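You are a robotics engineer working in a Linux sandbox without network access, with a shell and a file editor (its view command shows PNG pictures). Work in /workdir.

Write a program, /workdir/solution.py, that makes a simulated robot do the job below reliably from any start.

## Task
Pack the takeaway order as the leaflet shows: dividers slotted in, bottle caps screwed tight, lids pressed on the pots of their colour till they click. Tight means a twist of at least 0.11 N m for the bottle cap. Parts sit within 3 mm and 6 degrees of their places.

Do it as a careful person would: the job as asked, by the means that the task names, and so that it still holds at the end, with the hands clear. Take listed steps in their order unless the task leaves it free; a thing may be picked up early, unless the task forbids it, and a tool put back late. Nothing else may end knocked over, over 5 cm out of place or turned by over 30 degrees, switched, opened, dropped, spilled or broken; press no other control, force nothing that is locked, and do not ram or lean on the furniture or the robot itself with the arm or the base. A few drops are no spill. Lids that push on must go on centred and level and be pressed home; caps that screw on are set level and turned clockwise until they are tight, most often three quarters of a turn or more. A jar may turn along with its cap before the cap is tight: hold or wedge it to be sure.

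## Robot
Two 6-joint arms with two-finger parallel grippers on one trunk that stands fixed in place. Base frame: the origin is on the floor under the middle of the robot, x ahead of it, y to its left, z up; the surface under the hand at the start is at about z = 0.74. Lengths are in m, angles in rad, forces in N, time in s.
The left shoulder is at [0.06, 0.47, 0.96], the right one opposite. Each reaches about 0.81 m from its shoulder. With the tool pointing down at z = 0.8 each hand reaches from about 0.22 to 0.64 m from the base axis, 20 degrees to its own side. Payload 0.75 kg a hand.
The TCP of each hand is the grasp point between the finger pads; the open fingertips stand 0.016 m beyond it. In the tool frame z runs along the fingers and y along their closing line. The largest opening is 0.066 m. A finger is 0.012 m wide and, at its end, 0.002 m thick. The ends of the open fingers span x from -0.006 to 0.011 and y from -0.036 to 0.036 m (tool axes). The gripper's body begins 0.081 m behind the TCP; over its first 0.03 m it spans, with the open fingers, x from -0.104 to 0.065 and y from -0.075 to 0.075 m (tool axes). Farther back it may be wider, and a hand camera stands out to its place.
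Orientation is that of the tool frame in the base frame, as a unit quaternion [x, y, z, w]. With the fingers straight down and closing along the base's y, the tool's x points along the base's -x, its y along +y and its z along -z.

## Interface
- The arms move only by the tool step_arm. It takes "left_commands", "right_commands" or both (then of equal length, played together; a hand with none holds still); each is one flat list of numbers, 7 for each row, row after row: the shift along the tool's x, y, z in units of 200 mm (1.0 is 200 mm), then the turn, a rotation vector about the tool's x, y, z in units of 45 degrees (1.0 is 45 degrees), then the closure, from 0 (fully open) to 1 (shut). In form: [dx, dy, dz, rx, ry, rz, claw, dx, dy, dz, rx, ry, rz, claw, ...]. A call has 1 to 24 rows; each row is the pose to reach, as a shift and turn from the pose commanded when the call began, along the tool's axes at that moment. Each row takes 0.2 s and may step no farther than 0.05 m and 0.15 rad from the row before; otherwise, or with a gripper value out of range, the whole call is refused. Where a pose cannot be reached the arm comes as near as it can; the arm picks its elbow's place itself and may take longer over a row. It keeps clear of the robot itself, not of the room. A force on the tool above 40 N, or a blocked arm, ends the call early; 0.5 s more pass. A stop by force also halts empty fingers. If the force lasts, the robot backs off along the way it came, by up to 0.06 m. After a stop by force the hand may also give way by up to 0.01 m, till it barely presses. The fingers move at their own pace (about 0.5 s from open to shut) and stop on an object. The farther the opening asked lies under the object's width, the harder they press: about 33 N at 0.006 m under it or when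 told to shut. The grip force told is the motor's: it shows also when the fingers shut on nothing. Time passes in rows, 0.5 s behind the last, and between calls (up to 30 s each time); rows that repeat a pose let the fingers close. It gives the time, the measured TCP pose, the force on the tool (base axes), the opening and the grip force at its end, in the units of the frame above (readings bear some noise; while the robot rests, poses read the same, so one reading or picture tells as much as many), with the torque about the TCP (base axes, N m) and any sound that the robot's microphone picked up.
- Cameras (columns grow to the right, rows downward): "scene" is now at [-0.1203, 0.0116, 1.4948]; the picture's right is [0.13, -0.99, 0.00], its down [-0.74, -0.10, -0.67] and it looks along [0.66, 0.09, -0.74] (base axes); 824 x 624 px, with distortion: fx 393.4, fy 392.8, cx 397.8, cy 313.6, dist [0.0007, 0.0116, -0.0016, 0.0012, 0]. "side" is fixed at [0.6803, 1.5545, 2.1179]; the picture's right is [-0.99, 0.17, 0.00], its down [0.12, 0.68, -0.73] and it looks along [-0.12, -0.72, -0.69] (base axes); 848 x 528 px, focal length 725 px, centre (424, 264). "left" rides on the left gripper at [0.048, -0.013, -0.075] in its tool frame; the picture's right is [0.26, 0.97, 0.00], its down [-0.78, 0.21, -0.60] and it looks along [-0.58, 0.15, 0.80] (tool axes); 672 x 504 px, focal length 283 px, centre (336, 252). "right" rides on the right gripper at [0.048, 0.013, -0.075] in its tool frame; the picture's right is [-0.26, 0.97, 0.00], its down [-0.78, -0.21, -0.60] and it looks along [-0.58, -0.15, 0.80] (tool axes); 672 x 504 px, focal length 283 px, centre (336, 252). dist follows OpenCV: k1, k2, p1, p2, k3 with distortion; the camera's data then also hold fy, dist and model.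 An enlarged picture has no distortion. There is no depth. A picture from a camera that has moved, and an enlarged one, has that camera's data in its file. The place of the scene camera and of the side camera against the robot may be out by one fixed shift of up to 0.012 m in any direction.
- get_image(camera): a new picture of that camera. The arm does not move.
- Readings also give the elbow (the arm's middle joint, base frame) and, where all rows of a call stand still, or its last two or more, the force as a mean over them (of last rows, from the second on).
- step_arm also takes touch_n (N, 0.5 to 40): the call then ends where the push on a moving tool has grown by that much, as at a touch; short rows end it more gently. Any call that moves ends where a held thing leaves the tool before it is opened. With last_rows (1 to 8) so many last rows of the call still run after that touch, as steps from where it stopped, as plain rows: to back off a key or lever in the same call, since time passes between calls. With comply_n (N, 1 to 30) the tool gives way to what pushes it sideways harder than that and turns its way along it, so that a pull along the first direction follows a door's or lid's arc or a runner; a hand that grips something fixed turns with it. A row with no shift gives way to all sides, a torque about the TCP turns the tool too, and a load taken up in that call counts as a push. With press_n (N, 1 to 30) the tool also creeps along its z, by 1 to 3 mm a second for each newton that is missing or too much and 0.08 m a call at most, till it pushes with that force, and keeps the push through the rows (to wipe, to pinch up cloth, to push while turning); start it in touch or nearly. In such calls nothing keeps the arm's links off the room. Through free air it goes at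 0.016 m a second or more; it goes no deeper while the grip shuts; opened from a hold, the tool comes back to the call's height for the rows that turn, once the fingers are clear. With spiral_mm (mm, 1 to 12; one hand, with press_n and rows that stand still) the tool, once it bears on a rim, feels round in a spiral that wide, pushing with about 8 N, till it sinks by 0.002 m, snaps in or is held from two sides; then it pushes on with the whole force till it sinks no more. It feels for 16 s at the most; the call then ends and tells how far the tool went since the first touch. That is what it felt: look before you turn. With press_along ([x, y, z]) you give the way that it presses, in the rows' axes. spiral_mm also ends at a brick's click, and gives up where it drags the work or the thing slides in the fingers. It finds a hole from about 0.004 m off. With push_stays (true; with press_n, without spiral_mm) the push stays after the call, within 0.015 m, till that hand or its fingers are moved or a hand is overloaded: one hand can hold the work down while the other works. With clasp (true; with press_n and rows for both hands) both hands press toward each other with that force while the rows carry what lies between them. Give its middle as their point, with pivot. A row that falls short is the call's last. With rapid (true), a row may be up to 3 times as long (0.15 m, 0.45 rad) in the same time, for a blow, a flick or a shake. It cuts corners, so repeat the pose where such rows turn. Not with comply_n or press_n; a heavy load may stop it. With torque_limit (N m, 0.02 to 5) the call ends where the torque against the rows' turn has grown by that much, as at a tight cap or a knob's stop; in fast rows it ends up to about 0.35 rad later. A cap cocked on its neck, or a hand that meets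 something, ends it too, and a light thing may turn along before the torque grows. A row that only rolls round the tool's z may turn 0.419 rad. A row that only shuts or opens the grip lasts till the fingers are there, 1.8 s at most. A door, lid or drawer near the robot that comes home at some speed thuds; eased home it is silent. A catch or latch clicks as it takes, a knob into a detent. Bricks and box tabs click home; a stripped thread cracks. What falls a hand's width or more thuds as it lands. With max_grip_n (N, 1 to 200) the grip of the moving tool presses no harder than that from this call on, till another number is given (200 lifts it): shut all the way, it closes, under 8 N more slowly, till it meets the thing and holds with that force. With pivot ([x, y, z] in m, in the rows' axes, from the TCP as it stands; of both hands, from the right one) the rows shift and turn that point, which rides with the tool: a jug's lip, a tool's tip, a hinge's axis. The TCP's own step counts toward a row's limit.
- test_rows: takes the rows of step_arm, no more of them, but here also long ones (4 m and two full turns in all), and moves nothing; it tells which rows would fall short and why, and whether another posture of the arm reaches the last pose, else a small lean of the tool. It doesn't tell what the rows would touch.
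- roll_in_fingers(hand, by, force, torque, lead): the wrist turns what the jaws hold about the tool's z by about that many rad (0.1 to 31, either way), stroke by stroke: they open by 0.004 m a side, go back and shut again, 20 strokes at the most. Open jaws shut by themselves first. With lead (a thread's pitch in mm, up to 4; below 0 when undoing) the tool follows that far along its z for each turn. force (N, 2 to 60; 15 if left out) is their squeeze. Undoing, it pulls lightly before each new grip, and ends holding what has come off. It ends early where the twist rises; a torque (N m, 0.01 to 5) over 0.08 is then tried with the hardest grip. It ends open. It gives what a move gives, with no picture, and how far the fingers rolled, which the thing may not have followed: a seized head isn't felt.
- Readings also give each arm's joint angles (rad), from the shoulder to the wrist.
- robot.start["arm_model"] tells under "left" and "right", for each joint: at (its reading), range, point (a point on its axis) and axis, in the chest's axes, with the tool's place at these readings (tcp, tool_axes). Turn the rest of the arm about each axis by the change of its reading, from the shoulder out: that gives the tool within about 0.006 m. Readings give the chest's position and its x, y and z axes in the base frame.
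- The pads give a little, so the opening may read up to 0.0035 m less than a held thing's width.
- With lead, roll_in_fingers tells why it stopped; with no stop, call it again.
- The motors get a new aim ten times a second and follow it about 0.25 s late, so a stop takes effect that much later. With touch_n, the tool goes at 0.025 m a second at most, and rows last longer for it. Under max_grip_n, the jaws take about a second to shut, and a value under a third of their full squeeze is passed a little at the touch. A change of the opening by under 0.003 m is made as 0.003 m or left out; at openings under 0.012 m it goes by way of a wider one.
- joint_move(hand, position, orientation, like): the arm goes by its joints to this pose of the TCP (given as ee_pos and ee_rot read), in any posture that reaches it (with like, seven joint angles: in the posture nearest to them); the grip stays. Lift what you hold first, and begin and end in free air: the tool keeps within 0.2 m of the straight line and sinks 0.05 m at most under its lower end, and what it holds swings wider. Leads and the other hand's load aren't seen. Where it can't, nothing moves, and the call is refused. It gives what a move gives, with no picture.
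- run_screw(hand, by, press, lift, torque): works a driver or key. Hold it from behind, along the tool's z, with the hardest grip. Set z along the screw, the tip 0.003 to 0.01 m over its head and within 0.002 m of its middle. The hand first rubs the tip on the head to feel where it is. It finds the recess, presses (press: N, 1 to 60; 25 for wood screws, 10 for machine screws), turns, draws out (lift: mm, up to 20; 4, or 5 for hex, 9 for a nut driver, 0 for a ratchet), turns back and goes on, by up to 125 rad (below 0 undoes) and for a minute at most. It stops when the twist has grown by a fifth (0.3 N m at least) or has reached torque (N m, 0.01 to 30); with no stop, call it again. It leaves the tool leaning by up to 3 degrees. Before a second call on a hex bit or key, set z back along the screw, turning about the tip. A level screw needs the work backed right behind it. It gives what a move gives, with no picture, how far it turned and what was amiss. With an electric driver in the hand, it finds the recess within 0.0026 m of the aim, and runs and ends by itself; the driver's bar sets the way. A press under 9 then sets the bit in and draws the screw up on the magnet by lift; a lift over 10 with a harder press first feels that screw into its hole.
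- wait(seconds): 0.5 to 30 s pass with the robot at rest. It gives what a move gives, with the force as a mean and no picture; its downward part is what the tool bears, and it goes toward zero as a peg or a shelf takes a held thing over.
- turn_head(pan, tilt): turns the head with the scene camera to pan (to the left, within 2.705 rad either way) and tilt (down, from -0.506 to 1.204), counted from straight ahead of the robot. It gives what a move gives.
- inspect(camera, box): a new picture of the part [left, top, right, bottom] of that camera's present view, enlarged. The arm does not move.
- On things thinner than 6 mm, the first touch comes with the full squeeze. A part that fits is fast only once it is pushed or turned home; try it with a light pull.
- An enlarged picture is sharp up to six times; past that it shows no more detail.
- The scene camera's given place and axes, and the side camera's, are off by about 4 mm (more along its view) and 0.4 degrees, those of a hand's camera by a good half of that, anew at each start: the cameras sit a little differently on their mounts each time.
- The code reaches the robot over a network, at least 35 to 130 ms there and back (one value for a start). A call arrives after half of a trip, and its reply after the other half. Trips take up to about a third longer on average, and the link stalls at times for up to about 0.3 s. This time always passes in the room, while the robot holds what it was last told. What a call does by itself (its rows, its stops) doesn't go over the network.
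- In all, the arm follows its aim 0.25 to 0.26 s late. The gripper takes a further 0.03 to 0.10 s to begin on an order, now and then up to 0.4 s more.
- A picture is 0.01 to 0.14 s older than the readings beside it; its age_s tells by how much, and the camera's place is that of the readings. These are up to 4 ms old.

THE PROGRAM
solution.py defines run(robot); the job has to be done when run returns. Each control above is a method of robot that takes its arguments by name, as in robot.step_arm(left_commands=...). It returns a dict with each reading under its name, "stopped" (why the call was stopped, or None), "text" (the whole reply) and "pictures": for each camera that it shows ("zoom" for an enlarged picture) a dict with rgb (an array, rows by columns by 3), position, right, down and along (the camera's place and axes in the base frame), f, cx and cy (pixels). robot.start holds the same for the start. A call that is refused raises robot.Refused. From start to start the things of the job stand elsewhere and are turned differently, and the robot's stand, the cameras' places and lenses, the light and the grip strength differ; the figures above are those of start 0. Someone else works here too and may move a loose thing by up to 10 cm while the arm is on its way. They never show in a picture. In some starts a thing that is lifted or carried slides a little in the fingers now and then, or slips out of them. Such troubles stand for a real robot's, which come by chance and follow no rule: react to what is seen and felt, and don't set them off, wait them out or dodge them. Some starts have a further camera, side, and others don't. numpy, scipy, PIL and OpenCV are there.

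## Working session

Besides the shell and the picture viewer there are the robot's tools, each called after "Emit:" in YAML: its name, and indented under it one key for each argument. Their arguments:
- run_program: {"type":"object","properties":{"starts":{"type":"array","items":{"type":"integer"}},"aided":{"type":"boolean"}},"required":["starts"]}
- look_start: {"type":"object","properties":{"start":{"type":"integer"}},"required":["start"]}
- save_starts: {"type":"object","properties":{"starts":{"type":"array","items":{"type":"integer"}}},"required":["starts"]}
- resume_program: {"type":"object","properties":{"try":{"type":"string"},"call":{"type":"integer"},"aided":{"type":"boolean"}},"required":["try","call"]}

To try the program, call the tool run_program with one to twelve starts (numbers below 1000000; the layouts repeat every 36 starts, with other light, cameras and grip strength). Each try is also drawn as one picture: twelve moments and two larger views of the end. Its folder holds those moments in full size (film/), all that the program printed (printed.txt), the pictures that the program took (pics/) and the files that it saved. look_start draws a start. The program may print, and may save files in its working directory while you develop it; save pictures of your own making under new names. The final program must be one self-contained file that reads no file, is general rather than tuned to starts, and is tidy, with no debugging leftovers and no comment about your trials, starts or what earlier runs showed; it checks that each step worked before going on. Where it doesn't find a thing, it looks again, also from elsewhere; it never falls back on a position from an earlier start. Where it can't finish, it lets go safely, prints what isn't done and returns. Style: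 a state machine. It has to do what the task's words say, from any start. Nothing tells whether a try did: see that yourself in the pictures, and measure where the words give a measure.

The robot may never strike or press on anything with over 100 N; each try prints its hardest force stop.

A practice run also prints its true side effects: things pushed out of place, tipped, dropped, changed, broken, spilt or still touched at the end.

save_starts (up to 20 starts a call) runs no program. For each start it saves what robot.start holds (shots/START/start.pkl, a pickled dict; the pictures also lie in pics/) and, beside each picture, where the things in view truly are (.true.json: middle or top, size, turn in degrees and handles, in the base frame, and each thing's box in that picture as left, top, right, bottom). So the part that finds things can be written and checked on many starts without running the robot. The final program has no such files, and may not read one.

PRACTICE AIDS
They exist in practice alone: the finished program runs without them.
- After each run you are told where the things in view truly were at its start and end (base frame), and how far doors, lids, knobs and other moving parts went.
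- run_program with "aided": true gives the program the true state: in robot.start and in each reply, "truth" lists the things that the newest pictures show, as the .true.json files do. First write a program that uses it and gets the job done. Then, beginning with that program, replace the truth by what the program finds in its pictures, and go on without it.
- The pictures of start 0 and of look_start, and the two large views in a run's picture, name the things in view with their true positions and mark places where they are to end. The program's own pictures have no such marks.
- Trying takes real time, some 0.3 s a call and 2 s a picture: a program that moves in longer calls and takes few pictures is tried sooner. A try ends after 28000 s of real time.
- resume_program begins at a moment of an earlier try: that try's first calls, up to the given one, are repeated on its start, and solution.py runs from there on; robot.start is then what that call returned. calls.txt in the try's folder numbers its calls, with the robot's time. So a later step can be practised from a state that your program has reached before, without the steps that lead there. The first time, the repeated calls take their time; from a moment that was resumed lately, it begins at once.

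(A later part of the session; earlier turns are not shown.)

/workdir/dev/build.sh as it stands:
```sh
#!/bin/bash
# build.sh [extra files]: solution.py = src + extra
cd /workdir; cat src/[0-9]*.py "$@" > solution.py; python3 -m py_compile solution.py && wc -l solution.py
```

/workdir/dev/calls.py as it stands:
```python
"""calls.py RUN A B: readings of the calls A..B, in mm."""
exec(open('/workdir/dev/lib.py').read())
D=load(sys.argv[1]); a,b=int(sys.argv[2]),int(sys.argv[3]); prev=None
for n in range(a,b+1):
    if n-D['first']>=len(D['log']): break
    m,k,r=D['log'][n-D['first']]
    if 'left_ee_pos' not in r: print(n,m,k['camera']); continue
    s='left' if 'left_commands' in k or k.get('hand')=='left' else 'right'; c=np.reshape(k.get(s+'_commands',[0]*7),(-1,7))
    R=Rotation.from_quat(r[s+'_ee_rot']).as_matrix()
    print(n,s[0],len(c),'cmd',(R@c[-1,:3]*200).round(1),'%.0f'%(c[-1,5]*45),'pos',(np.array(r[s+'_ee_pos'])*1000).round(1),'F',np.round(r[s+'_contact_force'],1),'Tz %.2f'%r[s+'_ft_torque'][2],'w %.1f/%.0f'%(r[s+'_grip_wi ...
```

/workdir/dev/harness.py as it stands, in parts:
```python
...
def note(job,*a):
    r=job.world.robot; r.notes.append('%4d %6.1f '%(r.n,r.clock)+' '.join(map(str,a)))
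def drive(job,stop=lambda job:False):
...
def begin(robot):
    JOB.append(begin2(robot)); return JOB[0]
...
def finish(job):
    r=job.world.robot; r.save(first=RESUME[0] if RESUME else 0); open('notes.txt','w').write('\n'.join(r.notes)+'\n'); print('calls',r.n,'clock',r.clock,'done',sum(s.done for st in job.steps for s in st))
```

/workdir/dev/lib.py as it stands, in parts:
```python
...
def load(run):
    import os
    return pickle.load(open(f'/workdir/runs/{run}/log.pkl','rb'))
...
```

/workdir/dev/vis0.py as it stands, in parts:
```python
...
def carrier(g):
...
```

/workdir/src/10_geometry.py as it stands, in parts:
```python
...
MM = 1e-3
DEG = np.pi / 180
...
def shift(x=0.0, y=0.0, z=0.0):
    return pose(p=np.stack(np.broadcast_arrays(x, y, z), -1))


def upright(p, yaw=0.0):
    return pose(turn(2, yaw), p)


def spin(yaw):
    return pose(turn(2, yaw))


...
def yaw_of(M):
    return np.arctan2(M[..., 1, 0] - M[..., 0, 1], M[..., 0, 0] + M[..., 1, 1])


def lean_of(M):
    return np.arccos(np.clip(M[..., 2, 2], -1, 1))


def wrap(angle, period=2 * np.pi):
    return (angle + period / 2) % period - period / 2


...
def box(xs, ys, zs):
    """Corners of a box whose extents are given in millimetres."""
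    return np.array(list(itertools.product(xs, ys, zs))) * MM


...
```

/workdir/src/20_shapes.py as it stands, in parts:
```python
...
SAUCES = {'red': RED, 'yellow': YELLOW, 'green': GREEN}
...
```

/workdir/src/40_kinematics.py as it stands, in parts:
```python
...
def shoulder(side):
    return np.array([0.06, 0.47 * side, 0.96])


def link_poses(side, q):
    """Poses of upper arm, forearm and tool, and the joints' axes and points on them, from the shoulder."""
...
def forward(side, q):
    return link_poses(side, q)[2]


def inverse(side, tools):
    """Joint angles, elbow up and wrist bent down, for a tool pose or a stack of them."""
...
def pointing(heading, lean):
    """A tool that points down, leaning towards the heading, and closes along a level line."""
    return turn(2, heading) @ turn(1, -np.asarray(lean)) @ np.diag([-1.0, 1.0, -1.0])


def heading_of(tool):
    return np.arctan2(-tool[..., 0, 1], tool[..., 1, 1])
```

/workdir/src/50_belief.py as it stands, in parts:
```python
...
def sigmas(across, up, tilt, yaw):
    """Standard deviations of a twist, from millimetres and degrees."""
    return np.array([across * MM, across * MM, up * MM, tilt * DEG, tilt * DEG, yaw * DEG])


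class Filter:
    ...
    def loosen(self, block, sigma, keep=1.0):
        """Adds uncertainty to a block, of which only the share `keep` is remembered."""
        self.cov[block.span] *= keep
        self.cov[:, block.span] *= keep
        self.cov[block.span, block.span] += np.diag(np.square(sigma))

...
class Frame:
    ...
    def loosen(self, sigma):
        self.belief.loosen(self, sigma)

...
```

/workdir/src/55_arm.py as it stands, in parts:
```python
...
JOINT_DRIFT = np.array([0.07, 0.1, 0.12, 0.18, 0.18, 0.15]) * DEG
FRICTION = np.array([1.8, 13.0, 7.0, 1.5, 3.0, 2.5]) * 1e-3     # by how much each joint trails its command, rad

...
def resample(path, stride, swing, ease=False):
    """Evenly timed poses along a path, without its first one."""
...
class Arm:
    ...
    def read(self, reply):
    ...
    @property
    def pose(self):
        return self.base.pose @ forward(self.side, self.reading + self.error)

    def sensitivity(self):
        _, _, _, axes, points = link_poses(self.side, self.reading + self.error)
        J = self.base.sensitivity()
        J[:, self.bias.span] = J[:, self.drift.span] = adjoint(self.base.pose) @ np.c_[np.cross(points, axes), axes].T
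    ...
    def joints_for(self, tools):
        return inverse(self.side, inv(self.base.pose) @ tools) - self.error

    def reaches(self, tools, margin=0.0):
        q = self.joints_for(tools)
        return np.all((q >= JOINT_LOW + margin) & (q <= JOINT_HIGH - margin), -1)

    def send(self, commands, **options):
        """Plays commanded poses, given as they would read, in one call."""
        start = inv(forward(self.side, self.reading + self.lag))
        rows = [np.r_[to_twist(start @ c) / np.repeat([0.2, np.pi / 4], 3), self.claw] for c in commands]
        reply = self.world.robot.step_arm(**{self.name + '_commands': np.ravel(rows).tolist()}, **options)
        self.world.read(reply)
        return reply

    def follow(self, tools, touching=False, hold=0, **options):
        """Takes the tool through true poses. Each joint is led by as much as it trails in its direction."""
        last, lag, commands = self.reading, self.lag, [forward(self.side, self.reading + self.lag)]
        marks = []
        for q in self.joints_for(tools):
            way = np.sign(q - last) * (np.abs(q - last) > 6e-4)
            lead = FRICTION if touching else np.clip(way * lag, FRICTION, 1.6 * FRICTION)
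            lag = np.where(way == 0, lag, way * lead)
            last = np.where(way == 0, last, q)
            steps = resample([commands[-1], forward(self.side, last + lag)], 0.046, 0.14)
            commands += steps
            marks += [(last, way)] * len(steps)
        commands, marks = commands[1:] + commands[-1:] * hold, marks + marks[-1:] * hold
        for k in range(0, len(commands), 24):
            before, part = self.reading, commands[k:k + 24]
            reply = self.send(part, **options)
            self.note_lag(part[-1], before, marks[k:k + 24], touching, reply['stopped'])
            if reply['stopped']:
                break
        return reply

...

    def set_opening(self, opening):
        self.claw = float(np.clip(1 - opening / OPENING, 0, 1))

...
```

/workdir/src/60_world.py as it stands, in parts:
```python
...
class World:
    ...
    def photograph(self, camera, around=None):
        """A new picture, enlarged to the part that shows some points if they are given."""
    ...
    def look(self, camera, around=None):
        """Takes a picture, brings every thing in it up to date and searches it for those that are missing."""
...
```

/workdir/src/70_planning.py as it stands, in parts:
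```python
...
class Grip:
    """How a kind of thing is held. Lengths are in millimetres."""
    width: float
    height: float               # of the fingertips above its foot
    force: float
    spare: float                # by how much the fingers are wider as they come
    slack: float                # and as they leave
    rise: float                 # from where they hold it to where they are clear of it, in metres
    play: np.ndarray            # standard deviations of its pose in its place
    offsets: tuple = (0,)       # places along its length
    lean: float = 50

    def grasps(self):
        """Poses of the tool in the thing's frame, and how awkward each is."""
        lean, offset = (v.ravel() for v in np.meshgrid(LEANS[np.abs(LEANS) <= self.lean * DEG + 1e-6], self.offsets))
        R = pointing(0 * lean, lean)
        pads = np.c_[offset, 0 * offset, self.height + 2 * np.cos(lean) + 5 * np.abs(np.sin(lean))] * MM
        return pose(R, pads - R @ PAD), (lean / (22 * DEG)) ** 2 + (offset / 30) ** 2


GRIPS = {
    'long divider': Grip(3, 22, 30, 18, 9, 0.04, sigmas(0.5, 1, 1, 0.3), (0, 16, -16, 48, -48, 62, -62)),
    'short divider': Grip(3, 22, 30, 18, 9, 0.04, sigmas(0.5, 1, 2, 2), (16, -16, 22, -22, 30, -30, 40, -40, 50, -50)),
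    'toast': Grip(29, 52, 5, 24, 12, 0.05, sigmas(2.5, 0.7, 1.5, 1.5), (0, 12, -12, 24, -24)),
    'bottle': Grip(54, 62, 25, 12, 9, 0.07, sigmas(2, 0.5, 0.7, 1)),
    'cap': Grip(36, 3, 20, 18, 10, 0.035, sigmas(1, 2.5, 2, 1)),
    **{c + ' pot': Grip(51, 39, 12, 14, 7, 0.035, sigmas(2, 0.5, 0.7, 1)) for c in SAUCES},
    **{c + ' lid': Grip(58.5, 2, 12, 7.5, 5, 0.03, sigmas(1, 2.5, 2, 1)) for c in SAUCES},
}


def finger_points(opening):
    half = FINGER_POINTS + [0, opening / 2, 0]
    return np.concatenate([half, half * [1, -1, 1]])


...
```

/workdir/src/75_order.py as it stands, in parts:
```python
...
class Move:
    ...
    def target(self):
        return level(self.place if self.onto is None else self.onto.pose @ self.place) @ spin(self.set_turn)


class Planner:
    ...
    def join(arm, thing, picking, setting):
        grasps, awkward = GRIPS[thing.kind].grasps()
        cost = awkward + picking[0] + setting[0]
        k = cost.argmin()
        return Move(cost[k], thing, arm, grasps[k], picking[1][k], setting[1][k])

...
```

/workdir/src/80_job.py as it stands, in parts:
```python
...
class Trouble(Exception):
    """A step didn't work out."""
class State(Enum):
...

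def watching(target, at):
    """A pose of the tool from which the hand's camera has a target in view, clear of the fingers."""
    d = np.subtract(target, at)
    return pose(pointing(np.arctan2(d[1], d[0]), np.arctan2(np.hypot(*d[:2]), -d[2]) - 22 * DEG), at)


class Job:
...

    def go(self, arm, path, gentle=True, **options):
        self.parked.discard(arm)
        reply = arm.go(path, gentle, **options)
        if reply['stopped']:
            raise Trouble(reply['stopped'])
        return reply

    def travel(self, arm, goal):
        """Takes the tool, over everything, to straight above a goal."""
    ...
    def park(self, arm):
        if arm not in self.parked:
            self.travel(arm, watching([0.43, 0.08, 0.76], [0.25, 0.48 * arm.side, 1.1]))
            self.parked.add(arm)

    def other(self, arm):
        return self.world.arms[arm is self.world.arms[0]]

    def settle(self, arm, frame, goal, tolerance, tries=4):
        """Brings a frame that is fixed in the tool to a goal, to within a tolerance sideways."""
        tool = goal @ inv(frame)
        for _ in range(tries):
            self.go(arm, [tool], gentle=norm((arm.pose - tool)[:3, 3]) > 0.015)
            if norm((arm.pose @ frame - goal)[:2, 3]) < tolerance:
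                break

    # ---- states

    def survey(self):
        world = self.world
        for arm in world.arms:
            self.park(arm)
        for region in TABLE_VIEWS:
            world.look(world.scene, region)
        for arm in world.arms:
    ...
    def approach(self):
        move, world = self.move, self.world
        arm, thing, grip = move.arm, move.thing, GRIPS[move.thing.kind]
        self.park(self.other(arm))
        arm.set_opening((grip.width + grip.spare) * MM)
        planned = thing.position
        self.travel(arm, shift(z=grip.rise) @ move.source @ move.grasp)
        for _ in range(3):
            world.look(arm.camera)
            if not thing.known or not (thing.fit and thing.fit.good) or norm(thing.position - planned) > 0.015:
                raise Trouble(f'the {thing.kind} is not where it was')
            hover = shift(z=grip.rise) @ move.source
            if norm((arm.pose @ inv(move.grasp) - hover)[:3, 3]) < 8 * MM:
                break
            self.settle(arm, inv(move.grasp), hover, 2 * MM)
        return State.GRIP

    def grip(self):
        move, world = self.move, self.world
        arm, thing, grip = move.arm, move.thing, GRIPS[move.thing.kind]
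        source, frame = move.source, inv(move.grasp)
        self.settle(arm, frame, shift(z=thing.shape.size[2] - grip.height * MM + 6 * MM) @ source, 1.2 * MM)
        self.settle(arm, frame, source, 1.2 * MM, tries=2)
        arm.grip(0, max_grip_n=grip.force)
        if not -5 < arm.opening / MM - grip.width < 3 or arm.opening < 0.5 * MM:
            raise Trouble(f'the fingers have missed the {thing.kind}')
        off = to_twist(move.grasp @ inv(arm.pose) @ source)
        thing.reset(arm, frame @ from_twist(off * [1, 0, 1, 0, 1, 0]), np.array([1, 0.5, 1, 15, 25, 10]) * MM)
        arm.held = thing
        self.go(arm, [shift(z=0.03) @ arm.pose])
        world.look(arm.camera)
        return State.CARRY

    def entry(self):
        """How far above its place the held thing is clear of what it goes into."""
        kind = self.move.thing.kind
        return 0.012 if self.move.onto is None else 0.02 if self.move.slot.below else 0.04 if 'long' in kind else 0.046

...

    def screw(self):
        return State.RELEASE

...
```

```bash
cd /workdir && python3 - <<'E'
s=open('src/55_arm.py').read()
s=s.replace("FRICTION = np.array([1.8, 13.0, 7.0, 1.5, 3.0, 2.5])","FRICTION = np.array([2.3, 14.0, 5.5, 3.4, 3.3, 2.5])")
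a=s.index("    def follow("); b=s.index("    def set_opening")
s=s[:a]+'''    def follow(self, joints, **options):
        """Takes the joints through these readings. Each is led by as much as it trails in its direction."""
        last, lag, commands = self.reading, self.lag, [forward(self.side, self.reading + self.lag)]
        marks = []
        for q in joints:
            way = np.sign(q - last) * (np.abs(q - last) > 6e-4)
            lag, last = np.where(way == 0, lag, way * FRICTION), np.where(way == 0, last, q)
            steps = resample([commands[-1], forward(self.side, last + lag)], 0.046, 0.14)
            commands += steps
            marks += [way] * len(steps)
        for k in range(0, len(marks), 24):
            before, part = self.reading, commands[k + 1:k + 25]
            reply = self.send(part, **options)
            self.note_lag(part[-1], self.reading - before, marks[k:k + 24], reply['stopped'])
            if reply['stopped']:
                break
        return reply

    def note_lag(self, command, moved, ways, stopped):
        """A joint that has just turned trails by its friction; what else it lacks is sag, or chance if the move was short."""
        way = np.zeros(6)
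        for step in ways:
            way = np.where(step == 0, way, step)
        lag = wrap(inverse(self.side, command) - self.reading)
        trust = np.clip(np.abs(moved).max() / 0.15, 0.4, 1) * (way != 0)
        self.lag = np.zeros(6) if stopped else lag + trust * (way * FRICTION - lag)

    def go(self, path, gentle=False, **options):
        return self.follow(self.joints_for(np.array(resample([self.pose] + list(path), 0.036, 0.12, gentle))), **options)

    def wrist_fix(self, frame, goal):
        """Joint readings at which the wrist alone has put a frame in the tool straight above a goal, and turned like it."""
        M = self.pose @ frame
        axes, points = link_poses(self.side, self.reading + self.error)[3:]
        rates = np.c_[np.cross(axes, M[:3, 3] - self.base.position - points)[:, :2], axes[:, 2]]
        miss = np.r_[(goal - M)[:2, 3], wrap(yaw_of(goal) - yaw_of(M))]
        return self.reading + np.r_[0, 0, 0, np.linalg.solve(rates[3:].T, miss)]

'''+s[b:]
s=s.replace('''    def pose(self):
        return self.base.pose @ forward(self.side, self.reading + self.error)
''','''    def pose(self):
        return self.pose_at(self.reading)

    def pose_at(self, reading):
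        return self.base.pose @ forward(self.side, reading + self.error)
''')
open('src/55_arm.py','w').write(s)

s=open('src/80_job.py').read()
a=s.index("    def settle("); b=s.index("    # ---- states")
s=s[:a]+'''    def reach(self, arm, frame, goal, speed=0.03):
        """Moves a frame that is fixed in the tool straight to a goal, at so much a row. Returns its miss."""
        rows = resample([arm.pose, goal @ inv(frame)], speed, 0.1, ease=norm((arm.pose @ frame - goal)[:3, 3]) > 2 * speed)
        self.follow(arm, arm.joints_for(np.array(rows)))
        return carry(inv(goal), (arm.pose @ frame)[:3, 3])

    def settle(self, arm, frame, goal, tolerance, tries=6, slack=3 * MM):
        """Brings such a frame to a goal, within a tolerance along the goal's x and y, and a slack in height."""
        for _ in range(tries):
            miss = carry(inv(goal), (arm.pose @ frame)[:3, 3])
            fix = arm.wrist_fix(frame, goal)
            near = abs(miss[2]) < slack and np.abs(fix - arm.reading).max() < 0.03
            if near and np.all(np.abs(miss[:2]) < tolerance) and lean_of(inv(goal) @ arm.pose @ frame) < 1.2 * DEG:
                return True
            if near and lean_of(inv(goal) @ arm.pose_at(fix) @ frame) < 1 * DEG:
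                self.follow(arm, [fix])
            else:
                self.reach(arm, frame, goal, 0.012)
        return False

'''+s[b:]
s=s.replace('''    def go(self, arm, path, gentle=True, **options):
        self.parked.discard(arm)
        reply = arm.go(path, gentle, **options)
        if reply['stopped']:
            raise Trouble(reply['stopped'])
        return reply
''','''    def follow(self, arm, joints, **options):
        self.parked.discard(arm)
        reply = arm.follow(joints, **options)
        if reply['stopped']:
            raise Trouble(reply['stopped'])
        return reply

    def go(self, arm, path):
        return self.follow(arm, arm.joints_for(np.array(resample([arm.pose, *path], 0.036, 0.12, ease=True))))
''')
s=s.replace('''            self.settle(arm, inv(move.grasp), hover, 2 * MM)
''','''            self.reach(arm, inv(move.grasp), hover, 0.015)
''')
s=s.replace('''        self.settle(arm, frame, shift(z=thing.shape.size[2] - grip.height * MM + 6 * MM) @ source, 1.2 * MM)
        self.settle(arm, frame, source, 1.2 * MM, tries=2)
''','''        room = np.array([4, np.clip(grip.spare / 2 - 2.5, 1, 3)]) * MM
        self.settle(arm, frame, shift(z=thing.shape.size[2] - grip.height * MM + 7 * MM) @ source, room, slack=4 * MM)
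        self.settle(arm, frame, source, np.array([2, 1.2]) * MM, slack=2 * MM)
''')
a=s.index("    def entry("); b=s.index("    def screw(")
s=s[:a]+'''    def gates(self):
        return GRIPS[self.move.thing.kind].gates if self.move.slot else ((0, 4, 4),)

    def watch(self):
        """Looks at the held thing over its place; a divider is edge on to its own hand, so also from elsewhere."""
        move, world = self.move, self.world
        if 'divider' in move.thing.kind:
            for camera in (world.scene, self.other(move.arm).camera):
                world.look(camera, carry(world.carrier.pose, box((-140, 140), (-70, 70), (0, 90))))
        world.look(move.arm.camera)

    def carry(self):
        move, world = self.move, self.world
        arm, thing = move.arm, move.thing
        hover = shift(z=self.gates()[0][0] * MM + 10 * MM)
        self.travel(arm, hover @ move.target @ inv(thing.local))
        world.look(arm.camera)
        for _ in range(3):
            self.reach(arm, thing.local, hover @ move.target, 0.015)
            self.watch()
            if norm((thing.pose - hover @ move.target)[:3, 3]) < 5 * MM:
                break
        return State.SET

    def height(self):
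        return (self.move.thing.pose - self.move.target)[2, 3]

    def sink(self, to, below):
        """Lowers the held thing towards a height, leaning on it a little if need be. Tells whether it got below another."""
        move = self.move
        for extra in (0, 3 * MM, 6 * MM):
            self.reach(move.arm, move.thing.local, shift(z=to - extra) @ move.target, 0.006)
            note(self, '   sink', to / MM, extra / MM, (carry(inv(move.target), move.thing.position) / MM).round(1), move.arm.force)
            if self.height() < below:
                return True
        return False

    def set(self):
        move, world = self.move, self.world
        arm, thing = move.arm, move.thing
        for gate, *tolerance in np.array(self.gates()) * MM:
            for _ in range(6):
                n = world.robot.n
                ok = self.settle(arm, thing.local, shift(z=gate + 6 * MM) @ move.target, tolerance)
                note(self, '   settle', ok, world.robot.n - n, (carry(inv(move.target), move.thing.position) / MM).round(1))
                if gate == 0 or self.sink(gate - 6 * MM, gate - 3 * MM):
                    break
                self.reach(arm, thing.local, shift(z=gate + 7 * MM) @ move.target)
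                world.carrier.loosen(sigmas(1, 0, 0, 0.5))
                thing.loosen(sigmas(0.5, 1, 1.5, 0.3))
                self.watch()
            else:
                raise Trouble(f'the {thing.kind} does not go in')
        if thing.kind == 'cap' and move.slot:
            return State.SCREW
        if not self.sink(-1 * MM, 1.5 * MM):
            raise Trouble(f'the {thing.kind} does not go home')
        return State.RELEASE

'''+s[b:]
open('src/80_job.py','w').write(s)

s=open('src/55_arm.py').read()
a=s.index("    def go(self"); b=s.index("    def wrist_fix")
s=s[:a]+s[b:]
open('src/55_arm.py','w').write(s)

s=open('src/70_planning.py').read()
s=s.replace('''    offsets: tuple = (0,) ''','''    gates: tuple                # heights over its place at which it enters something, with tolerances along x and y
    offsets: tuple = (0,) ''')
a=s.index("GRIPS = {"); b=s.index("def finger_points")
s=s[:a]+'''GRIPS = {
    'long divider': Grip(3, 22, 30, 18, 9, 0.04, sigmas(0.5, 1, 1, 0.3), ((31, 0.8, 3), (15, 3, 0.8)),
                         (0, 16, -16, 48, -48, 62, -62)),
    'short divider': Grip(3, 22, 30, 18, 9, 0.04, sigmas(0.5, 1, 2, 2), ((38, 0.8, 2), (19, 3, 0.8)),
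                          (16, -16, 22, -22, 30, -30, 40, -40, 50, -50)),
    'toast': Grip(29, 52, 5, 24, 12, 0.05, sigmas(2.5, 0.7, 1.5, 1.5), ((38, 3, 1.5), (0, 1, 1)), (0, 12, -12, 24, -24)),
    'bottle': Grip(54, 62, 25, 12, 9, 0.07, sigmas(2, 0.5, 0.7, 1), ((38, 2, 2), (0, 1, 1))),
    'cap': Grip(36, 3, 20, 18, 10, 0.035, sigmas(1, 2.5, 2, 1), ((11, 0.8, 0.8),)),
    **{c + ' pot': Grip(51, 39, 12, 14, 7, 0.035, sigmas(2, 0.5, 0.7, 1), ((38, 3, 3), (0, 1, 1))) for c in SAUCES},
    **{c + ' lid': Grip(58.5, 2, 12, 7.5, 5, 0.03, sigmas(1, 2.5, 2, 1), ((7, 0.8, 0.8),)) for c in SAUCES},
}


'''+s[b:]
open('src/70_planning.py','w').write(s)
E
cat > dev/x_run.py <<'E'
def run(robot):
    job=begin(robot); drive(job,lambda j: j.state is State.SET and j.move.thing.kind=='cap' and j.move.slot); finish(job)
E
dev/build.sh dev/harness.py dev/x_run.py
```

```text
1775 solution.py
```

Emit:
run_program:
  starts: [6,9]
  aided: true

```text
start 6: the program ran to its end; ended at 321 s after 241 calls; force stops 0; side effects: to cap is still touched; to cap does not stay where it was left; picture: runs/012_start6/film.png
truly, at the start (base frame, m): takeaway carrier middle [0.433, -0.006, 0.757], turned -86.0 degrees; long divider middle [0.328, -0.281, 0.766], turned -88.0 degrees; short divider middle [0.248, -0.285, 0.766], turned -88.0 degrees; short divider middle [0.288, -0.283, 0.766], turned -88.0 degrees; ayran bottle middle [0.533, 0.249, 0.8], turned -108.0 degrees; ayran bottle middle [0.594, 0.148, 0.8], turned 123.0 degrees; ayran bottle middle [0.708, 0.345, 0.8], turned 41.0 degrees; relish pot middle [0.419, -0.339, 0.766], turned -151.0 degrees; mustard pot middle [0.581, -0.148, 0.766], turned -45.0 degrees; herb dip pot middle [0.457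, -0.228, 0.766], turned 101.0 degrees; wrapped toast middle [0.384, 0.274, 0.78], turned 180.0 degrees; wrapped toast middle [0.413, 0.429, 0.78], turned 159.0 degrees; bottle cap middle [0.37, 0.175, 0.747], turned 83.0 degrees; bottle cap middle [0.308, -0.016, 0.747], turned -79.0 degrees; bottle cap middle [0.309, 0.122, 0.747], turned 29.0 degrees; red pot lid middle [0.307, -0.084, 0.745], turned -2.0 degrees
truly, at the end (base frame, m): takeaway carrier middle [0.436, -0.003, 0.757], turned -86.0 degrees; long divider middle [0.436, -0.003, 0.762], turned -86.0 degrees; short divider middle [0.434, 0.03, 0.762], turned 4.0 degrees; short divider middle [0.439, -0.036, 0.762], turned -176.0 degrees; ayran bottle middle [0.469, -0.002, 0.803], turned -132.0 degrees; ayran bottle middle [0.474, -0.067, 0.803], turned 106.0 degrees; ayran bottle middle [0.465, 0.063, 0.803], turned -9.0 degrees; relish pot middle [0.419, -0.339, 0.766], turned -151.0 degrees; mustard pot middle [0.581, -0.148, 0.766], turned -45.0 degrees; herb dip pot middle [0.457, -0.228, 0.766], turned 101.0 degrees; wrapped toast middle [0.427, 0.113, 0.783], turned -176.0 degrees; wrapped toast middle [0.444, -0.119, 0.783], turned 4.0 degrees; bottle cap middle [0.37, 0.175, 0.747], turned 83.0 degrees; bottle cap middle [0.471, 0.001, 0.882], turned -89.0 degrees; bottle cap middle [0.309, 0.122, 0.747], turned 29.0 degrees; red pot lid middle [0.307, -0.084, 0.745], turned -2.0 degrees
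calls 241 clock 321.3 done 8

start 9: the program ran to its end; ended at 54 s after 33 calls; force stops 0; side effects: to long is still touched; picture: runs/012_start9/film.png
truly, at the start (base frame, m): takeaway carrier middle [0.456, 0.255, 0.757], turned -177.0 degrees; long divider middle [0.339, -0.097, 0.766], turned -91.0 degrees; short divider middle [0.259, -0.096, 0.766], turned -91.0 degrees; short divider middle [0.299, -0.097, 0.766], turned -91.0 degrees; ayran bottle middle [0.564, 0.077, 0.8], turned 3.0 degrees; ayran bottle middle [0.506, 0.448, 0.8], turned -164.0 degrees; ayran bottle middle [0.557, 0.643, 0.8], turned 52.0 degrees; relish pot middle [0.505, -0.323, 0.766], turned -10.0 degrees; mustard pot middle [0.678, -0.203, 0.766], turned 85.0 degrees; herb dip pot middle [0.572, -0.012, 0.766], turned -116.0 degrees; wrapped toast middle [0.329, 0.496, 0.78], turned 53.0 degrees; wrapped toast middle [0.329, 0.594, 0.78], turned 170.0 degrees; bottle cap middle [0.236, 0.275, 0.747], turned -171.0 degrees; bottle cap middle [0.393, 0.681, 0.747], turned 63.0 degrees; bottle cap middle [0.282, 0.707, 0.747], turned 55.0 degrees; red pot lid middle [0.418, -0.023, 0.745], turned 155.0 degrees
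truly, at the end (base frame, m): takeaway carrier middle [0.462, 0.253, 0.757], turned -177.0 degrees; long divider middle [0.462, 0.251, 0.769], turned 3.0 degrees; short divider middle [0.258, -0.096, 0.766], turned -91.0 degrees; short divider middle [0.298, -0.097, 0.766], turned -91.0 degrees; ayran bottle middle [0.564, 0.077, 0.8], turned 3.0 degrees; ayran bottle middle [0.506, 0.448, 0.8], turned -164.0 degrees; ayran bottle middle [0.557, 0.643, 0.8], turned 52.0 degrees; relish pot middle [0.505, -0.323, 0.766], turned -10.0 degrees; mustard pot middle [0.678, -0.203, 0.766], turned 85.0 degrees; herb dip pot middle [0.572, -0.012, 0.766], turned -116.0 degrees; wrapped toast middle [0.329, 0.496, 0.78], turned 53.0 degrees; wrapped toast middle [0.329, 0.594, 0.78], turned 170.0 degrees; bottle cap middle [0.236, 0.275, 0.747], turned -171.0 degrees; bottle cap middle [0.393, 0.681, 0.747], turned 63.0 degrees; bottle cap middle [0.282, 0.707, 0.747], turned 55.0 degrees; red pot lid middle [0.418, -0.023, 0.745], turned 155.0 degrees
set: the long divider does not go home
calls 33 clock 53.8 done 0
```

```bash
cd /workdir; cut -c1-120 runs/012_start6/notes.txt | grep -v "RELEASE\|APPROACH"; tail -n 14 runs/012_start9/notes.txt; python3 dev/calls.py 012_start9 24 33
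```

```text
   8   10.4 SURVEY
   8   10.4 ARRANGE
   8   10.4 CHOOSE long divider right cost 1.1 lean 8 off -16 
  18   32.1 GRIP long divider open 1.8 inhand [-1.   0.1  0.3  0.3  0.6 -0.1] fit 38/50
  25   38.4 CARRY long divider err [ 2.3 -0.4 41.9 -0.3 -0.3  0.1] fit 31/50
  28   41.4    settle True 3 [ 0.3 -0.3 34.6]
  29   42.4    sink 25.0 0.0 [ 0.2  1.  24. ] [-9.6 -9.5  2.5]
  30   43.1    settle True 1 [-0.6  0.8 23. ]
  31   44.8    sink 9.0 0.0 [-1.   1.2  6.2] [-12.6 -13.1   3. ]
  32   45.8    sink -1.0 0.0 [ 2.5 -2.3  0.4] [5.9 7.9 5.5]
  32   45.8 SET long divider err [ 2.5 -2.3  0.4 -0.3 -0.4 -0. ] fit 31/50
  35   48.8 CHECK long divider err [ 0.2 -0.4  0.5 -0.3 -0.   0. ] fit 107/125
  35   48.8 CHOOSE short divider right cost 2.2 lean 22 off 16 
  45   59.2 GRIP short divider open 2.1 inhand [ 1.   0.2  1.3  0.5 -1.  -0.3] fit 49/59
  52   66.7 CARRY short divider err [-2.3 -0.6 48.8  0.1  0.8  0.4] fit 44/60
  53   68.5    settle True 1 [-0.4 -0.2 43.4]
  54   69.5    sink 32.0 0.0 [-0.7 -1.  33. ] [1.8 2.3 4.4]
  55   70.4    settle True 1 [ 0.   0.6 23.1]
  56   71.4    sink 13.0 0.0 [-0.7 -0.6 15.2] [1.1 2.6 4.1]
  57   73.2    sink -1.0 0.0 [-0.7 -0.7  0. ] [1.4 3.8 6.3]
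  57   73.2 SET short divider err [-0.7 -0.7  0.  -0.2  0.1  0.2] fit 44/60
  60   75.3 CHECK short divider err [-0.2 -0.5  0.3  0.1 -0.1  0.2] fit 92/97
  60   75.3 CHOOSE short divider right cost 1.2 lean 8 off -22 
  70   88.0 GRIP short divider open 2.1 inhand [ 0.  -0.1  2.1 -0.3 -0.  -0. ] fit 40/58
  77   95.4 CARRY short divider err [ 1.8  1.1 50.9  0.2 -0.4  0.1] fit 35/57
  78   97.2    settle True 1 [-0.1  0.8 44.5]
  79   98.7    sink 32.0 0.0 [-0.4  0.3 32.1] [-0.4  0.8  4.5]
  80   99.5    settle True 1 [-0.3 -0.8 23.6]
  81  100.5    sink 13.0 0.0 [ 0.2 -0.3 13.1] [-1.7 -2.7  4.2]
  82  102.0    sink -1.0 0.0 [0.1 0.1 0.2] [-0.4  0.3  5.8]
  82  102.0 SET short divider err [ 0.1  0.1  0.2  0.1  0.1 -0.2] fit 35/57
  85  104.6 CHECK short divider err [-0.   0.3  0.2  0.3 -0.5 -0.4] fit 83/90
  85  104.6 CHOOSE toast left cost 6.4 lean 0 off 0 RELAY
  95  126.0 GRIP toast open 28.0 inhand [ 1.9 -0.   0.3 -0.1 -0.4 -0.1] fit 65/105
  99  133.4 CARRY toast err [ 1.   0.3 11.3 -0.  -0.2 -0.1] fit 64/105
 100  134.5    settle True 1 [-0.2  0.4  5.7]
 101  135.4    sink -1.0 0.0 [ 0.3  0.9 -0.9] [ 1.4 -1.9  3.6]
 101  135.4 SET toast err [ 0.3  0.9 -0.9  0.   0.   0.1] fit 64/105
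 104  137.8 CHECK toast err [-0.8  1.5 -1.1  0.2 -0.1  0. ] fit 107/117
 104  137.8 CHOOSE toast right cost 0.2 lean 0 off 0 
 117  161.9 GRIP toast open 28.0 inhand [ 1.1  0.   0.7  0.2 -0.8  0. ] fit 80/112
 122  168.2 CARRY toast err [-0.5  0.  50.1  0.2  0.1 -0.5] fit 52/86
 123  169.2    settle True 1 [ 0.6  0.6 45.6]
 124  170.8    sink 32.0 0.0 [ 1.2  0.6 33.4] [2.3 1.2 3.1]
 125  172.3    settle True 1 [0.7 0.6 6. ]
 126  173.3    sink -1.0 0.0 [ 0.3  0.8 -0.3] [2.5 2.1 3.6]
 126  173.3 SET toast err [ 0.3  0.8 -0.3  0.2 -0.2  0.1] fit 52/86
 129  175.7 CHECK toast err [-0.   0.4  0.4 -0.4  0.2 -0.1] fit 120/125
 129  175.7 CHOOSE toast left cost 0.2 lean 0 off 0 
 139  194.7 GRIP toast open 27.6 inhand [ 2.9 -0.1  1.3 -0.2 -0.9 -0.1] fit 61/105
 143  198.7 CARRY toast err [ 1.5  0.  48.9 -0.   0.1  0.3] fit 62/90
 144  199.8    settle True 1 [ 0.8  0.4 44. ]
 145  201.3    sink 32.0 0.0 [-0.3 -1.  32. ] [ 0.7 -0.8  2.8]
 146  202.9    settle True 1 [0.2 0.2 4.9]
 147  203.7    sink -1.0 0.0 [ 0.9 -0.1 -0.4] [-1.4  0.6  4.3]
 147  203.7 SET toast err [ 0.9 -0.1 -0.4  0.  -0.1  0. ] fit 62/90
 150  206.0 CHECK toast err [-0.5  0.1  0.3  0.2  0.1  0.1] fit 114/119
 150  206.0 CHOOSE bottle left cost 2.7 lean 36 off 0 
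 160  218.3 GRIP bottle open 53.2 inhand [ 0.6  0.1  1.  -0.4 -0.  -0. ] fit 32/36
 165  225.2 CARRY bottle err [ 1.4 -0.5 48.5 -0.3 -0.1  0.2] fit 46/131
 166  226.3    settle True 1 [-0.8  1.5 41.1]
 167  227.3    sink 32.0 0.0 [-0.9  0.8 32.3] [-11.7  17.1   0.1]
 168  228.9    settle True 1 [0.9 0.4 6.5]
 169  229.9    sink -1.0 0.0 [ 0.7  0.  -0. ] [ 1.3 -2.1  1.9]
 169  229.9 SET bottle err [ 0.7  0.  -0.  -0.  -0.2 -0.1] fit 46/131
 172  232.2 CHECK bottle err [ 1.7  0.6  0.2  0.1 -0.4  0. ] fit 110/120
 172  232.2 CHOOSE bottle left cost 1.0 lean 22 off 0 
 183  245.8 GRIP bottle open 53.2 inhand [ 0.6  0.5  1.8  0.4 -0.1 -0. ] fit 86/106
 187  252.5 CARRY bottle err [ 1.2  1.7 47.8 -0.   0.2  0.2] fit 88/155
 191  255.9    settle True 4 [-0.8 -0.4 42.4]
 192  256.9    sink 32.0 0.0 [ 1.7  1.1 37.4] [ 0.6 -2.   1.9]
 193  257.9    sink 32.0 3.0 [ 0.1 -0.7 30.9] [-2.5  2.6  1.7]
 197  261.9    settle True 4 [0.  0.6 4.5]
 198  262.6    sink -1.0 0.0 [0.5 0.8 0.6] [-10.8  14.3   2.8]
 198  262.6 SET bottle err [ 0.5  0.8  0.6  0.  -0.1  0. ] fit 88/155
 201  265.0 CHECK bottle err [ 1.3  0.7  0.1  0.2 -0.2  0. ] fit 114/135
 201  265.0 CHOOSE bottle left cost 2.0 lean 29 off 0 
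 211  278.4 GRIP bottle open 52.8 inhand [1.  0.  1.1 0.  0.  0. ] fit 106/211
 216  287.6 CARRY bottle err [ 0.8  0.4 51.7  0.2 -0.1 -0.1] fit 83/162
 217  288.8    settle True 1 [-0.1  0.8 43.7]
 218  289.8    sink 32.0 0.0 [-0.7 -1.1 31.3] [-1.2  0.6  2.3]
 220  292.1    settle True 2 [ 0.9 -0.5  5. ]
 221  292.9    sink -1.0 0.0 [0.7 1.  0.5] [-1.5  2.7  4.4]
 221  292.9 SET bottle err [ 0.7  1.   0.5  0.1 -0.1 -0. ] fit 83/162
 224  295.2 CHECK bottle err [ 1.4  1.4  0.1  0.2 -0.3  0. ] fit 85/103
 224  295.2 CHOOSE cap right cost 1.1 lean 22 off 0 
 237  316.6 GRIP cap open 35.3 inhand [-1.4 -0.1  0.1 -0.7  0.1  0. ] fit 78/110
 241  321.3 CARRY cap err [ 2.7  0.8 23.  -0.2 -0.3  0.2] fit 60/87
   9   11.0 ARRANGE
   9   11.0 CHOOSE long divider left cost 1.5 lean 22 off 0 
  14   32.9 APPROACH long divider  fit 93/105
  19   37.5 GRIP long divider open 1.9 inhand [-0.8  0.1  0.2  0.   0.1 -0. ] fit 35/45
  26   45.2 CARRY long divider err [-1.7 -2.1 42.  -0.  -0.3 -0.1] fit 37/45
  27   46.8    settle True 1 [-0.3 -0.5 36.4]
  28   47.8    sink 25.0 0.0 [ 0.8  0.8 25.3] [ 1.5 -1.3  5.1]
  29   48.6    settle True 1 [ 0.5 -0.2 20.7]
  30   49.6    sink 9.0 0.0 [ 2.  -2.1 11.6] [-1.8  1.7  6.5]
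  31   51.2    sink -1.0 0.0 [ 3.1 -2.4  7. ] [-5.8  2.1 19.3]
  32   52.2    sink -1.0 3.0 [ 3.5 -2.7  6.8] [-10.8   4.1  28.3]
  33   53.8    sink -1.0 6.0 [ 5.8 -3.9  6.6] [-12.5   5.7  34.9]
  33   53.8 SET long divider err [ 5.8 -3.9  6.6 -0.7 -1.4 -0.4] fit 37/45
  33   53.8 RECOVER long divider  fit 37/45
24 inspect scene
25 inspect right
26 get_image left
27 l 1 cmd [ 5.2  0.2 -1.9] -0 pos [459.9 262.9 816.6] F [-6.4  4.3  2.9] Tz 0.06 w 1.9/33   
28 l 2 cmd [ -2.8   3.3 -14.4] 0 pos [461.  264.5 805.5] F [ 1.5 -1.3  5.1] Tz 0.13 w 1.9/33   
29 l 1 cmd [ 2.5 -4.6 -1.2] 0 pos [460.9 263.4 801. ] F [-6.6  5.9  3.7] Tz -0.02 w 1.9/32   
30 l 2 cmd [ -3.6   2.8 -14.6] 0 pos [462.5 262.  791.9] F [-1.8  1.7  6.5] Tz 0.04 w 1.9/33   
31 l 5 cmd [  0.4   2.  -10.8] -0 pos [463.5 261.9 787.4] F [-5.8  2.1 19.3] Tz 0.05 w 1.9/33   
32 l 2 cmd [-1.3  0.5 -6.3] -0 pos [463.9 261.8 787.1] F [-10.8   4.1  28.3] Tz 0.10 w 1.9/33   
33 l 5 cmd [-0.6  1.3 -7. ] 0 pos [466.  261.  786.9] F [-12.5   5.7  34.9] Tz 0.11 w 1.9/33   
```

```bash
cd /workdir && cat > dev/x_sink.py <<'E'
def run(robot):
    job=begin(robot); w=job.world; robot=w.robot; rng=np.random.default_rng(int(robot.start['left_ee_pos'][0]*1e4)); out=[]
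    frame=shift(z=0.035)
    for a in w.arms: job.park(a)
    for rep in range(8):
        a=w.arms[rep%2]
        while True:
            p=np.array([rng.uniform(.35,.5),rng.uniform(-.05,.3)*a.side,0.93]); d=p-shoulder(a.side)
            T=pose(pointing(np.arctan2(d[1],d[0])+rng.uniform(-1,1),rng.uniform(0,.6)),p)
            if a.reaches(T,0.15) and norm(d[:2])>.42: break
        job.go(a,[T]); G=upright((T@frame)[:3,3]); f=inv(T)@G
        for k in range(12):
            s=k%6
            job.reach(a,f,shift(rng.normal()*2e-3,rng.normal()*2e-3,0.018)@G); n=robot.n
            ok=job.settle(a,f,shift(z=0.006)@G,0.8*MM); n=robot.n-n; e0=(a.pose@f-G)[:3,3]; goal=shift(z=-0.005)@G
            if s==0: job.reach(a,f,goal,0.006)
            elif s==1: job.reach(a,f,goal,0.002)
            else:
                M=a.pose@f; axes,points=link_poses(a.side,a.reading+a.error)[3:]
                rates=np.c_[np.cross(axes,M[:3,3]-a.base.position-points),axes[:,2]]; use=[1,3,4,5]
                dq=np.zeros(6); dq[use]=np.linalg.solve(rates[use].T,np.r_[(goal-M)[:3,3],wrap(yaw_of(goal)-yaw_of(M))])
                if s>=4:
                    dq[3]*=abs(dq[3])>3e-3; dq[5]*=abs(dq[5])>6e-3
                way=np.sign(dq); rows=2 if s%2==0 else 5
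                lag=way*FRICTION if s>=4 else np.where(way==0,a.lag,way*FRICTION)
                q0=a.reading; C=[forward(a.side,q0+t*dq+lag) for t in np.linspace(0,1,rows+1)[(rows==2):]]
                r=a.send(C); a.note_lag(C[-1],a.reading-q0,[way],None)
            out.append((s,n,ok,e0,(a.pose@f-goal)[:3,3],lean_of(a.pose@f)))
        job.park(a)
    pickle.dump(out,open('sink.pkl','wb'))
E
dev/build.sh dev/harness.py dev/x_sink.py
```

```text
1803 solution.py
```

Emit:
run_program:
  starts: [5,9]
  aided: true

```text
start 5: the program ran to its end; ended at 482 s after 429 calls; force stops 0; side effects: none; picture: runs/013_start5/film.png
truly, at the start (base frame, m): takeaway carrier middle [0.368, 0.169, 0.757], turned 15.0 degrees; long divider middle [0.314, -0.222, 0.766], turned -97.0 degrees; short divider middle [0.234, -0.213, 0.766], turned -97.0 degrees; short divider middle [0.274, -0.217, 0.766], turned -97.0 degrees; ayran bottle middle [0.528, 0.333, 0.8], turned 36.0 degrees; ayran bottle middle [0.362, 0.598, 0.8], turned -150.0 degrees; ayran bottle middle [0.588, 0.137, 0.8], turned -47.0 degrees; relish pot middle [0.509, -0.21, 0.766], turned 21.0 degrees; mustard pot middle [0.55, -0.028, 0.766], turned -10.0 degrees; herb dip pot middle [0.339, -0.396, 0.766], turned 95.0 degrees; wrapped toast middle [0.306, 0.358, 0.78], turned -81.0 degrees; wrapped toast middle [0.643, 0.392, 0.78], turned -155.0 degrees; bottle cap middle [0.467, 0.467, 0.747], turned -122.0 degrees; bottle cap middle [0.392, 0.467, 0.747], turned 150.0 degrees; bottle cap middle [0.56, 0.544, 0.747], turned -142.0 degrees; red pot lid middle [0.26, -0.038, 0.745], turned 162.0 degrees
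truly, at the end (base frame, m): takeaway carrier middle [0.368, 0.169, 0.757], turned 15.0 degrees; long divider middle [0.314, -0.222, 0.766], turned -97.0 degrees; short divider middle [0.234, -0.213, 0.766], turned -97.0 degrees; short divider middle [0.274, -0.217, 0.766], turned -97.0 degrees; ayran bottle middle [0.528, 0.333, 0.8], turned 36.0 degrees; ayran bottle middle [0.362, 0.598, 0.8], turned -150.0 degrees; ayran bottle middle [0.588, 0.137, 0.8], turned -47.0 degrees; relish pot middle [0.509, -0.21, 0.766], turned 21.0 degrees; mustard pot middle [0.55, -0.028, 0.766], turned -10.0 degrees; herb dip pot middle [0.339, -0.396, 0.766], turned 95.0 degrees; wrapped toast middle [0.306, 0.358, 0.78], turned -81.0 degrees; wrapped toast middle [0.643, 0.392, 0.78], turned -155.0 degrees; bottle cap middle [0.467, 0.467, 0.747], turned -122.0 degrees; bottle cap middle [0.392, 0.467, 0.747], turned 150.0 degrees; bottle cap middle [0.56, 0.544, 0.747], turned -142.0 degrees; red pot lid middle [0.26, -0.038, 0.745], turned 162.0 degrees

start 9: the program ran to its end; ended at 544 s after 482 calls; force stops 0; side effects: none; picture: runs/013_start9/film.png
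truly, at the start (base frame, m): takeaway carrier middle [0.456, 0.255, 0.757], turned -177.0 degrees; long divider middle [0.339, -0.097, 0.766], turned -91.0 degrees; short divider middle [0.259, -0.096, 0.766], turned -91.0 degrees; short divider middle [0.299, -0.097, 0.766], turned -91.0 degrees; ayran bottle middle [0.564, 0.077, 0.8], turned 3.0 degrees; ayran bottle middle [0.506, 0.448, 0.8], turned -164.0 degrees; ayran bottle middle [0.557, 0.643, 0.8], turned 52.0 degrees; relish pot middle [0.505, -0.323, 0.766], turned -10.0 degrees; mustard pot middle [0.678, -0.203, 0.766], turned 85.0 degrees; herb dip pot middle [0.572, -0.012, 0.766], turned -116.0 degrees; wrapped toast middle [0.329, 0.496, 0.78], turned 53.0 degrees; wrapped toast middle [0.329, 0.594, 0.78], turned 170.0 degrees; bottle cap middle [0.236, 0.275, 0.747], turned -171.0 degrees; bottle cap middle [0.393, 0.681, 0.747], turned 63.0 degrees; bottle cap middle [0.282, 0.707, 0.747], turned 55.0 degrees; red pot lid middle [0.418, -0.023, 0.745], turned 155.0 degrees
truly, at the end (base frame, m): takeaway carrier middle [0.456, 0.255, 0.757], turned -177.0 degrees; long divider middle [0.339, -0.097, 0.766], turned -91.0 degrees; short divider middle [0.259, -0.096, 0.766], turned -91.0 degrees; short divider middle [0.299, -0.097, 0.766], turned -91.0 degrees; ayran bottle middle [0.564, 0.077, 0.8], turned 3.0 degrees; ayran bottle middle [0.506, 0.448, 0.8], turned -164.0 degrees; ayran bottle middle [0.557, 0.643, 0.8], turned 52.0 degrees; relish pot middle [0.505, -0.323, 0.766], turned -10.0 degrees; mustard pot middle [0.678, -0.203, 0.766], turned 85.0 degrees; herb dip pot middle [0.572, -0.012, 0.766], turned -116.0 degrees; wrapped toast middle [0.329, 0.496, 0.78], turned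 53.0 degrees; wrapped toast middle [0.329, 0.594, 0.78], turned 170.0 degrees; bottle cap middle [0.236, 0.275, 0.747], turned -171.0 degrees; bottle cap middle [0.393, 0.681, 0.747], turned 63.0 degrees; bottle cap middle [0.282, 0.707, 0.747], turned 55.0 degrees; red pot lid middle [0.418, -0.023, 0.745], turned 155.0 degrees
```

```bash
cd /workdir && python3 - <<'E'
import pickle,numpy as np
O=sum([pickle.load(open(f'runs/013_start{s}/sink.pkl','rb')) for s in (5,9)],[])
print('settle calls',np.bincount([o[1] for o in O]),'ok',np.mean([o[2] for o in O]))
for s in range(6):
    E=np.array([o[4] for o in O if o[0]==s])*1e3; r=np.hypot(E[:,0],E[:,1])
    print(s,len(E),'rms xy %.2f'%np.sqrt((r**2).mean()/2),'r pct',np.percentile(r,[50,80,95]).round(1),'z %.1f+-%.1f'%(E[:,2].mean(),E[:,2].std()),'lean %.2f'%np.degrees(np.mean([o[5] for o in O if o[0]==s])))
E
```

```text
settle calls [ 0 66 42 39 22  9 14] ok 0.9270833333333334
0 32 rms xy 0.94 r pct [1.  1.6 2.5] z 0.3+-1.3 lean 0.17
1 32 rms xy 0.94 r pct [0.9 1.4 2.6] z 0.0+-1.9 lean 0.23
2 32 rms xy 0.87 r pct [1.  1.5 2.2] z -0.2+-1.3 lean 0.95
3 32 rms xy 1.06 r pct [1.2 2.  2.4] z -1.2+-1.8 lean 1.02
4 32 rms xy 0.70 r pct [0.8 1.2 1.9] z -0.2+-1.3 lean 0.91
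5 32 rms xy 0.77 r pct [0.9 1.3 1.9] z 0.0+-1.9 lean 0.84
```

```bash
cd /workdir && python3 - <<'E'
s=open('src/80_job.py').read()
a=s.index("    def sink("); b=s.index("    def screw(")
s=s[:a]+'''    def sink(self, to, below):
        """Lowers the held thing towards a height, leaning on it a little if need be. Tells whether it got below another."""
        move = self.move
        for extra in (0, 2 * MM, 4 * MM):
            self.reach(move.arm, move.thing.local, shift(z=to - extra) @ move.target, 0.006)
            note(self, '   sink', to / MM, extra / MM, (carry(inv(move.target), move.thing.position) / MM).round(1), move.arm.force)
            if self.height() < below or move.arm.force[2] > BLOCKED:
                break
        return self.height() < below

    def enter(self, gate, tolerance):
        """Lines the held thing up just above an opening, or above the floor, and lowers it through."""
        move = self.move
        n = self.world.robot.n
        ok = self.settle(move.arm, move.thing.local, shift(z=gate + 6 * MM) @ move.target, tolerance)
        note(self, '   settle', ok, self.world.robot.n - n, (carry(inv(move.target), move.thing.position) / MM).round(1))
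        return gate == 0 or self.sink(gate - 6 * MM, gate - 3 * MM)

    def set(self):
        move, world = self.move, self.world
        arm, thing = move.arm, move.thing
        for _ in range(6):
            gates = [gate for gate in np.array(self.gates()) * MM if gate[0] < self.height()]
            if all(self.enter(gate[0], gate[1:]) for gate in gates):
                if thing.kind == 'cap' and move.slot:
                    return State.SCREW
                if self.sink(-1 * MM, 2 * MM):
                    return State.RELEASE
            gate = min(gate[0] * MM for gate in self.gates() if gate[0] * MM > self.height() - 6 * MM or gate == self.gates()[0])
            self.reach(arm, thing.local, shift(z=max(gate, self.height()) + 8 * MM) @ move.target)
            world.carrier.loosen(sigmas(1.5, 0, 0, 0.7))
            thing.loosen(np.array([0.7, 0.2, 1.5, 5, 50, 5]) * MM)
            self.watch()
        raise Trouble(f'the {thing.kind} does not go in')

'''+s[b:]
s=s.replace("def watching(","BLOCKED = 12.0      # N\n\n\ndef watching(")
open('src/80_job.py','w').write(s)
E
cat > dev/x_cap.py <<'E'
def tell(job,what):
    w=job.world; m=job.move; r=w.robot.last; a=m.arm
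    w.photograph(w.scene,carry(m.target,box((-50,50),(-50,50),(-110,40))))
    T=[t for t in w.robot.truth if t['name'] in('ayran bottle','bottle cap') and norm(np.array(t['centre'][:2])-m.target[:2,3])<.02]
    note(job,what,'h %.1f head %.0f'%(job.height()/MM,heading_of(a.pose)/DEG),'xy',((m.thing.pose-m.target)[:2,3]/MM).round(1),'F',a.force,'T',a.torque,r['stopped'] or '',' | '.join('%s %s y%.0f t%.0f'%(t['name'][-3:],np.array(t['centre'])*1e3,t['yaw'],t['tilt']) for t in T),[l for l in r['text'].split('\n') if not re.match('left|right|chest|head|clock',l)] or '')
import re
def turn_about(job,angle,**kw):
    m=job.move; a=m.arm; c=m.thing.position; T0=a.pose
    rows=[shift(*c)@spin(t)@shift(*-c)@T0 for t in np.linspace(0,angle,int(abs(angle)/(6*DEG))+2)[1:]]
    if 'press_n' in kw: kw['press_along']=(-T0[2,:3]).tolist()
    return a.follow(a.joints_for(np.array(rows)),**kw)
def run(robot):
    job=begin(robot); drive(job,lambda j: j.state is State.SCREW)
    if job.state is State.SCREW:
      try:
        m=job.move; a=m.arm; tell(job,'in')
        job.sink(0,1*MM); tell(job,'sunk')
        for stroke in range(7):
            for k in range(2):
                r=turn_about(job,-40*DEG,press_n=8,torque_limit=0.25); tell(job,'turn')
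            a.grip(46*MM); turn_about(job,80*DEG); a.grip(0,max_grip_n=20); tell(job,'regrip')
      except Exception: print(traceback.format_exc()[-800:])
    finish(job)
E
dev/build.sh dev/harness.py dev/x_cap.py
```

```text
1802 solution.py
```

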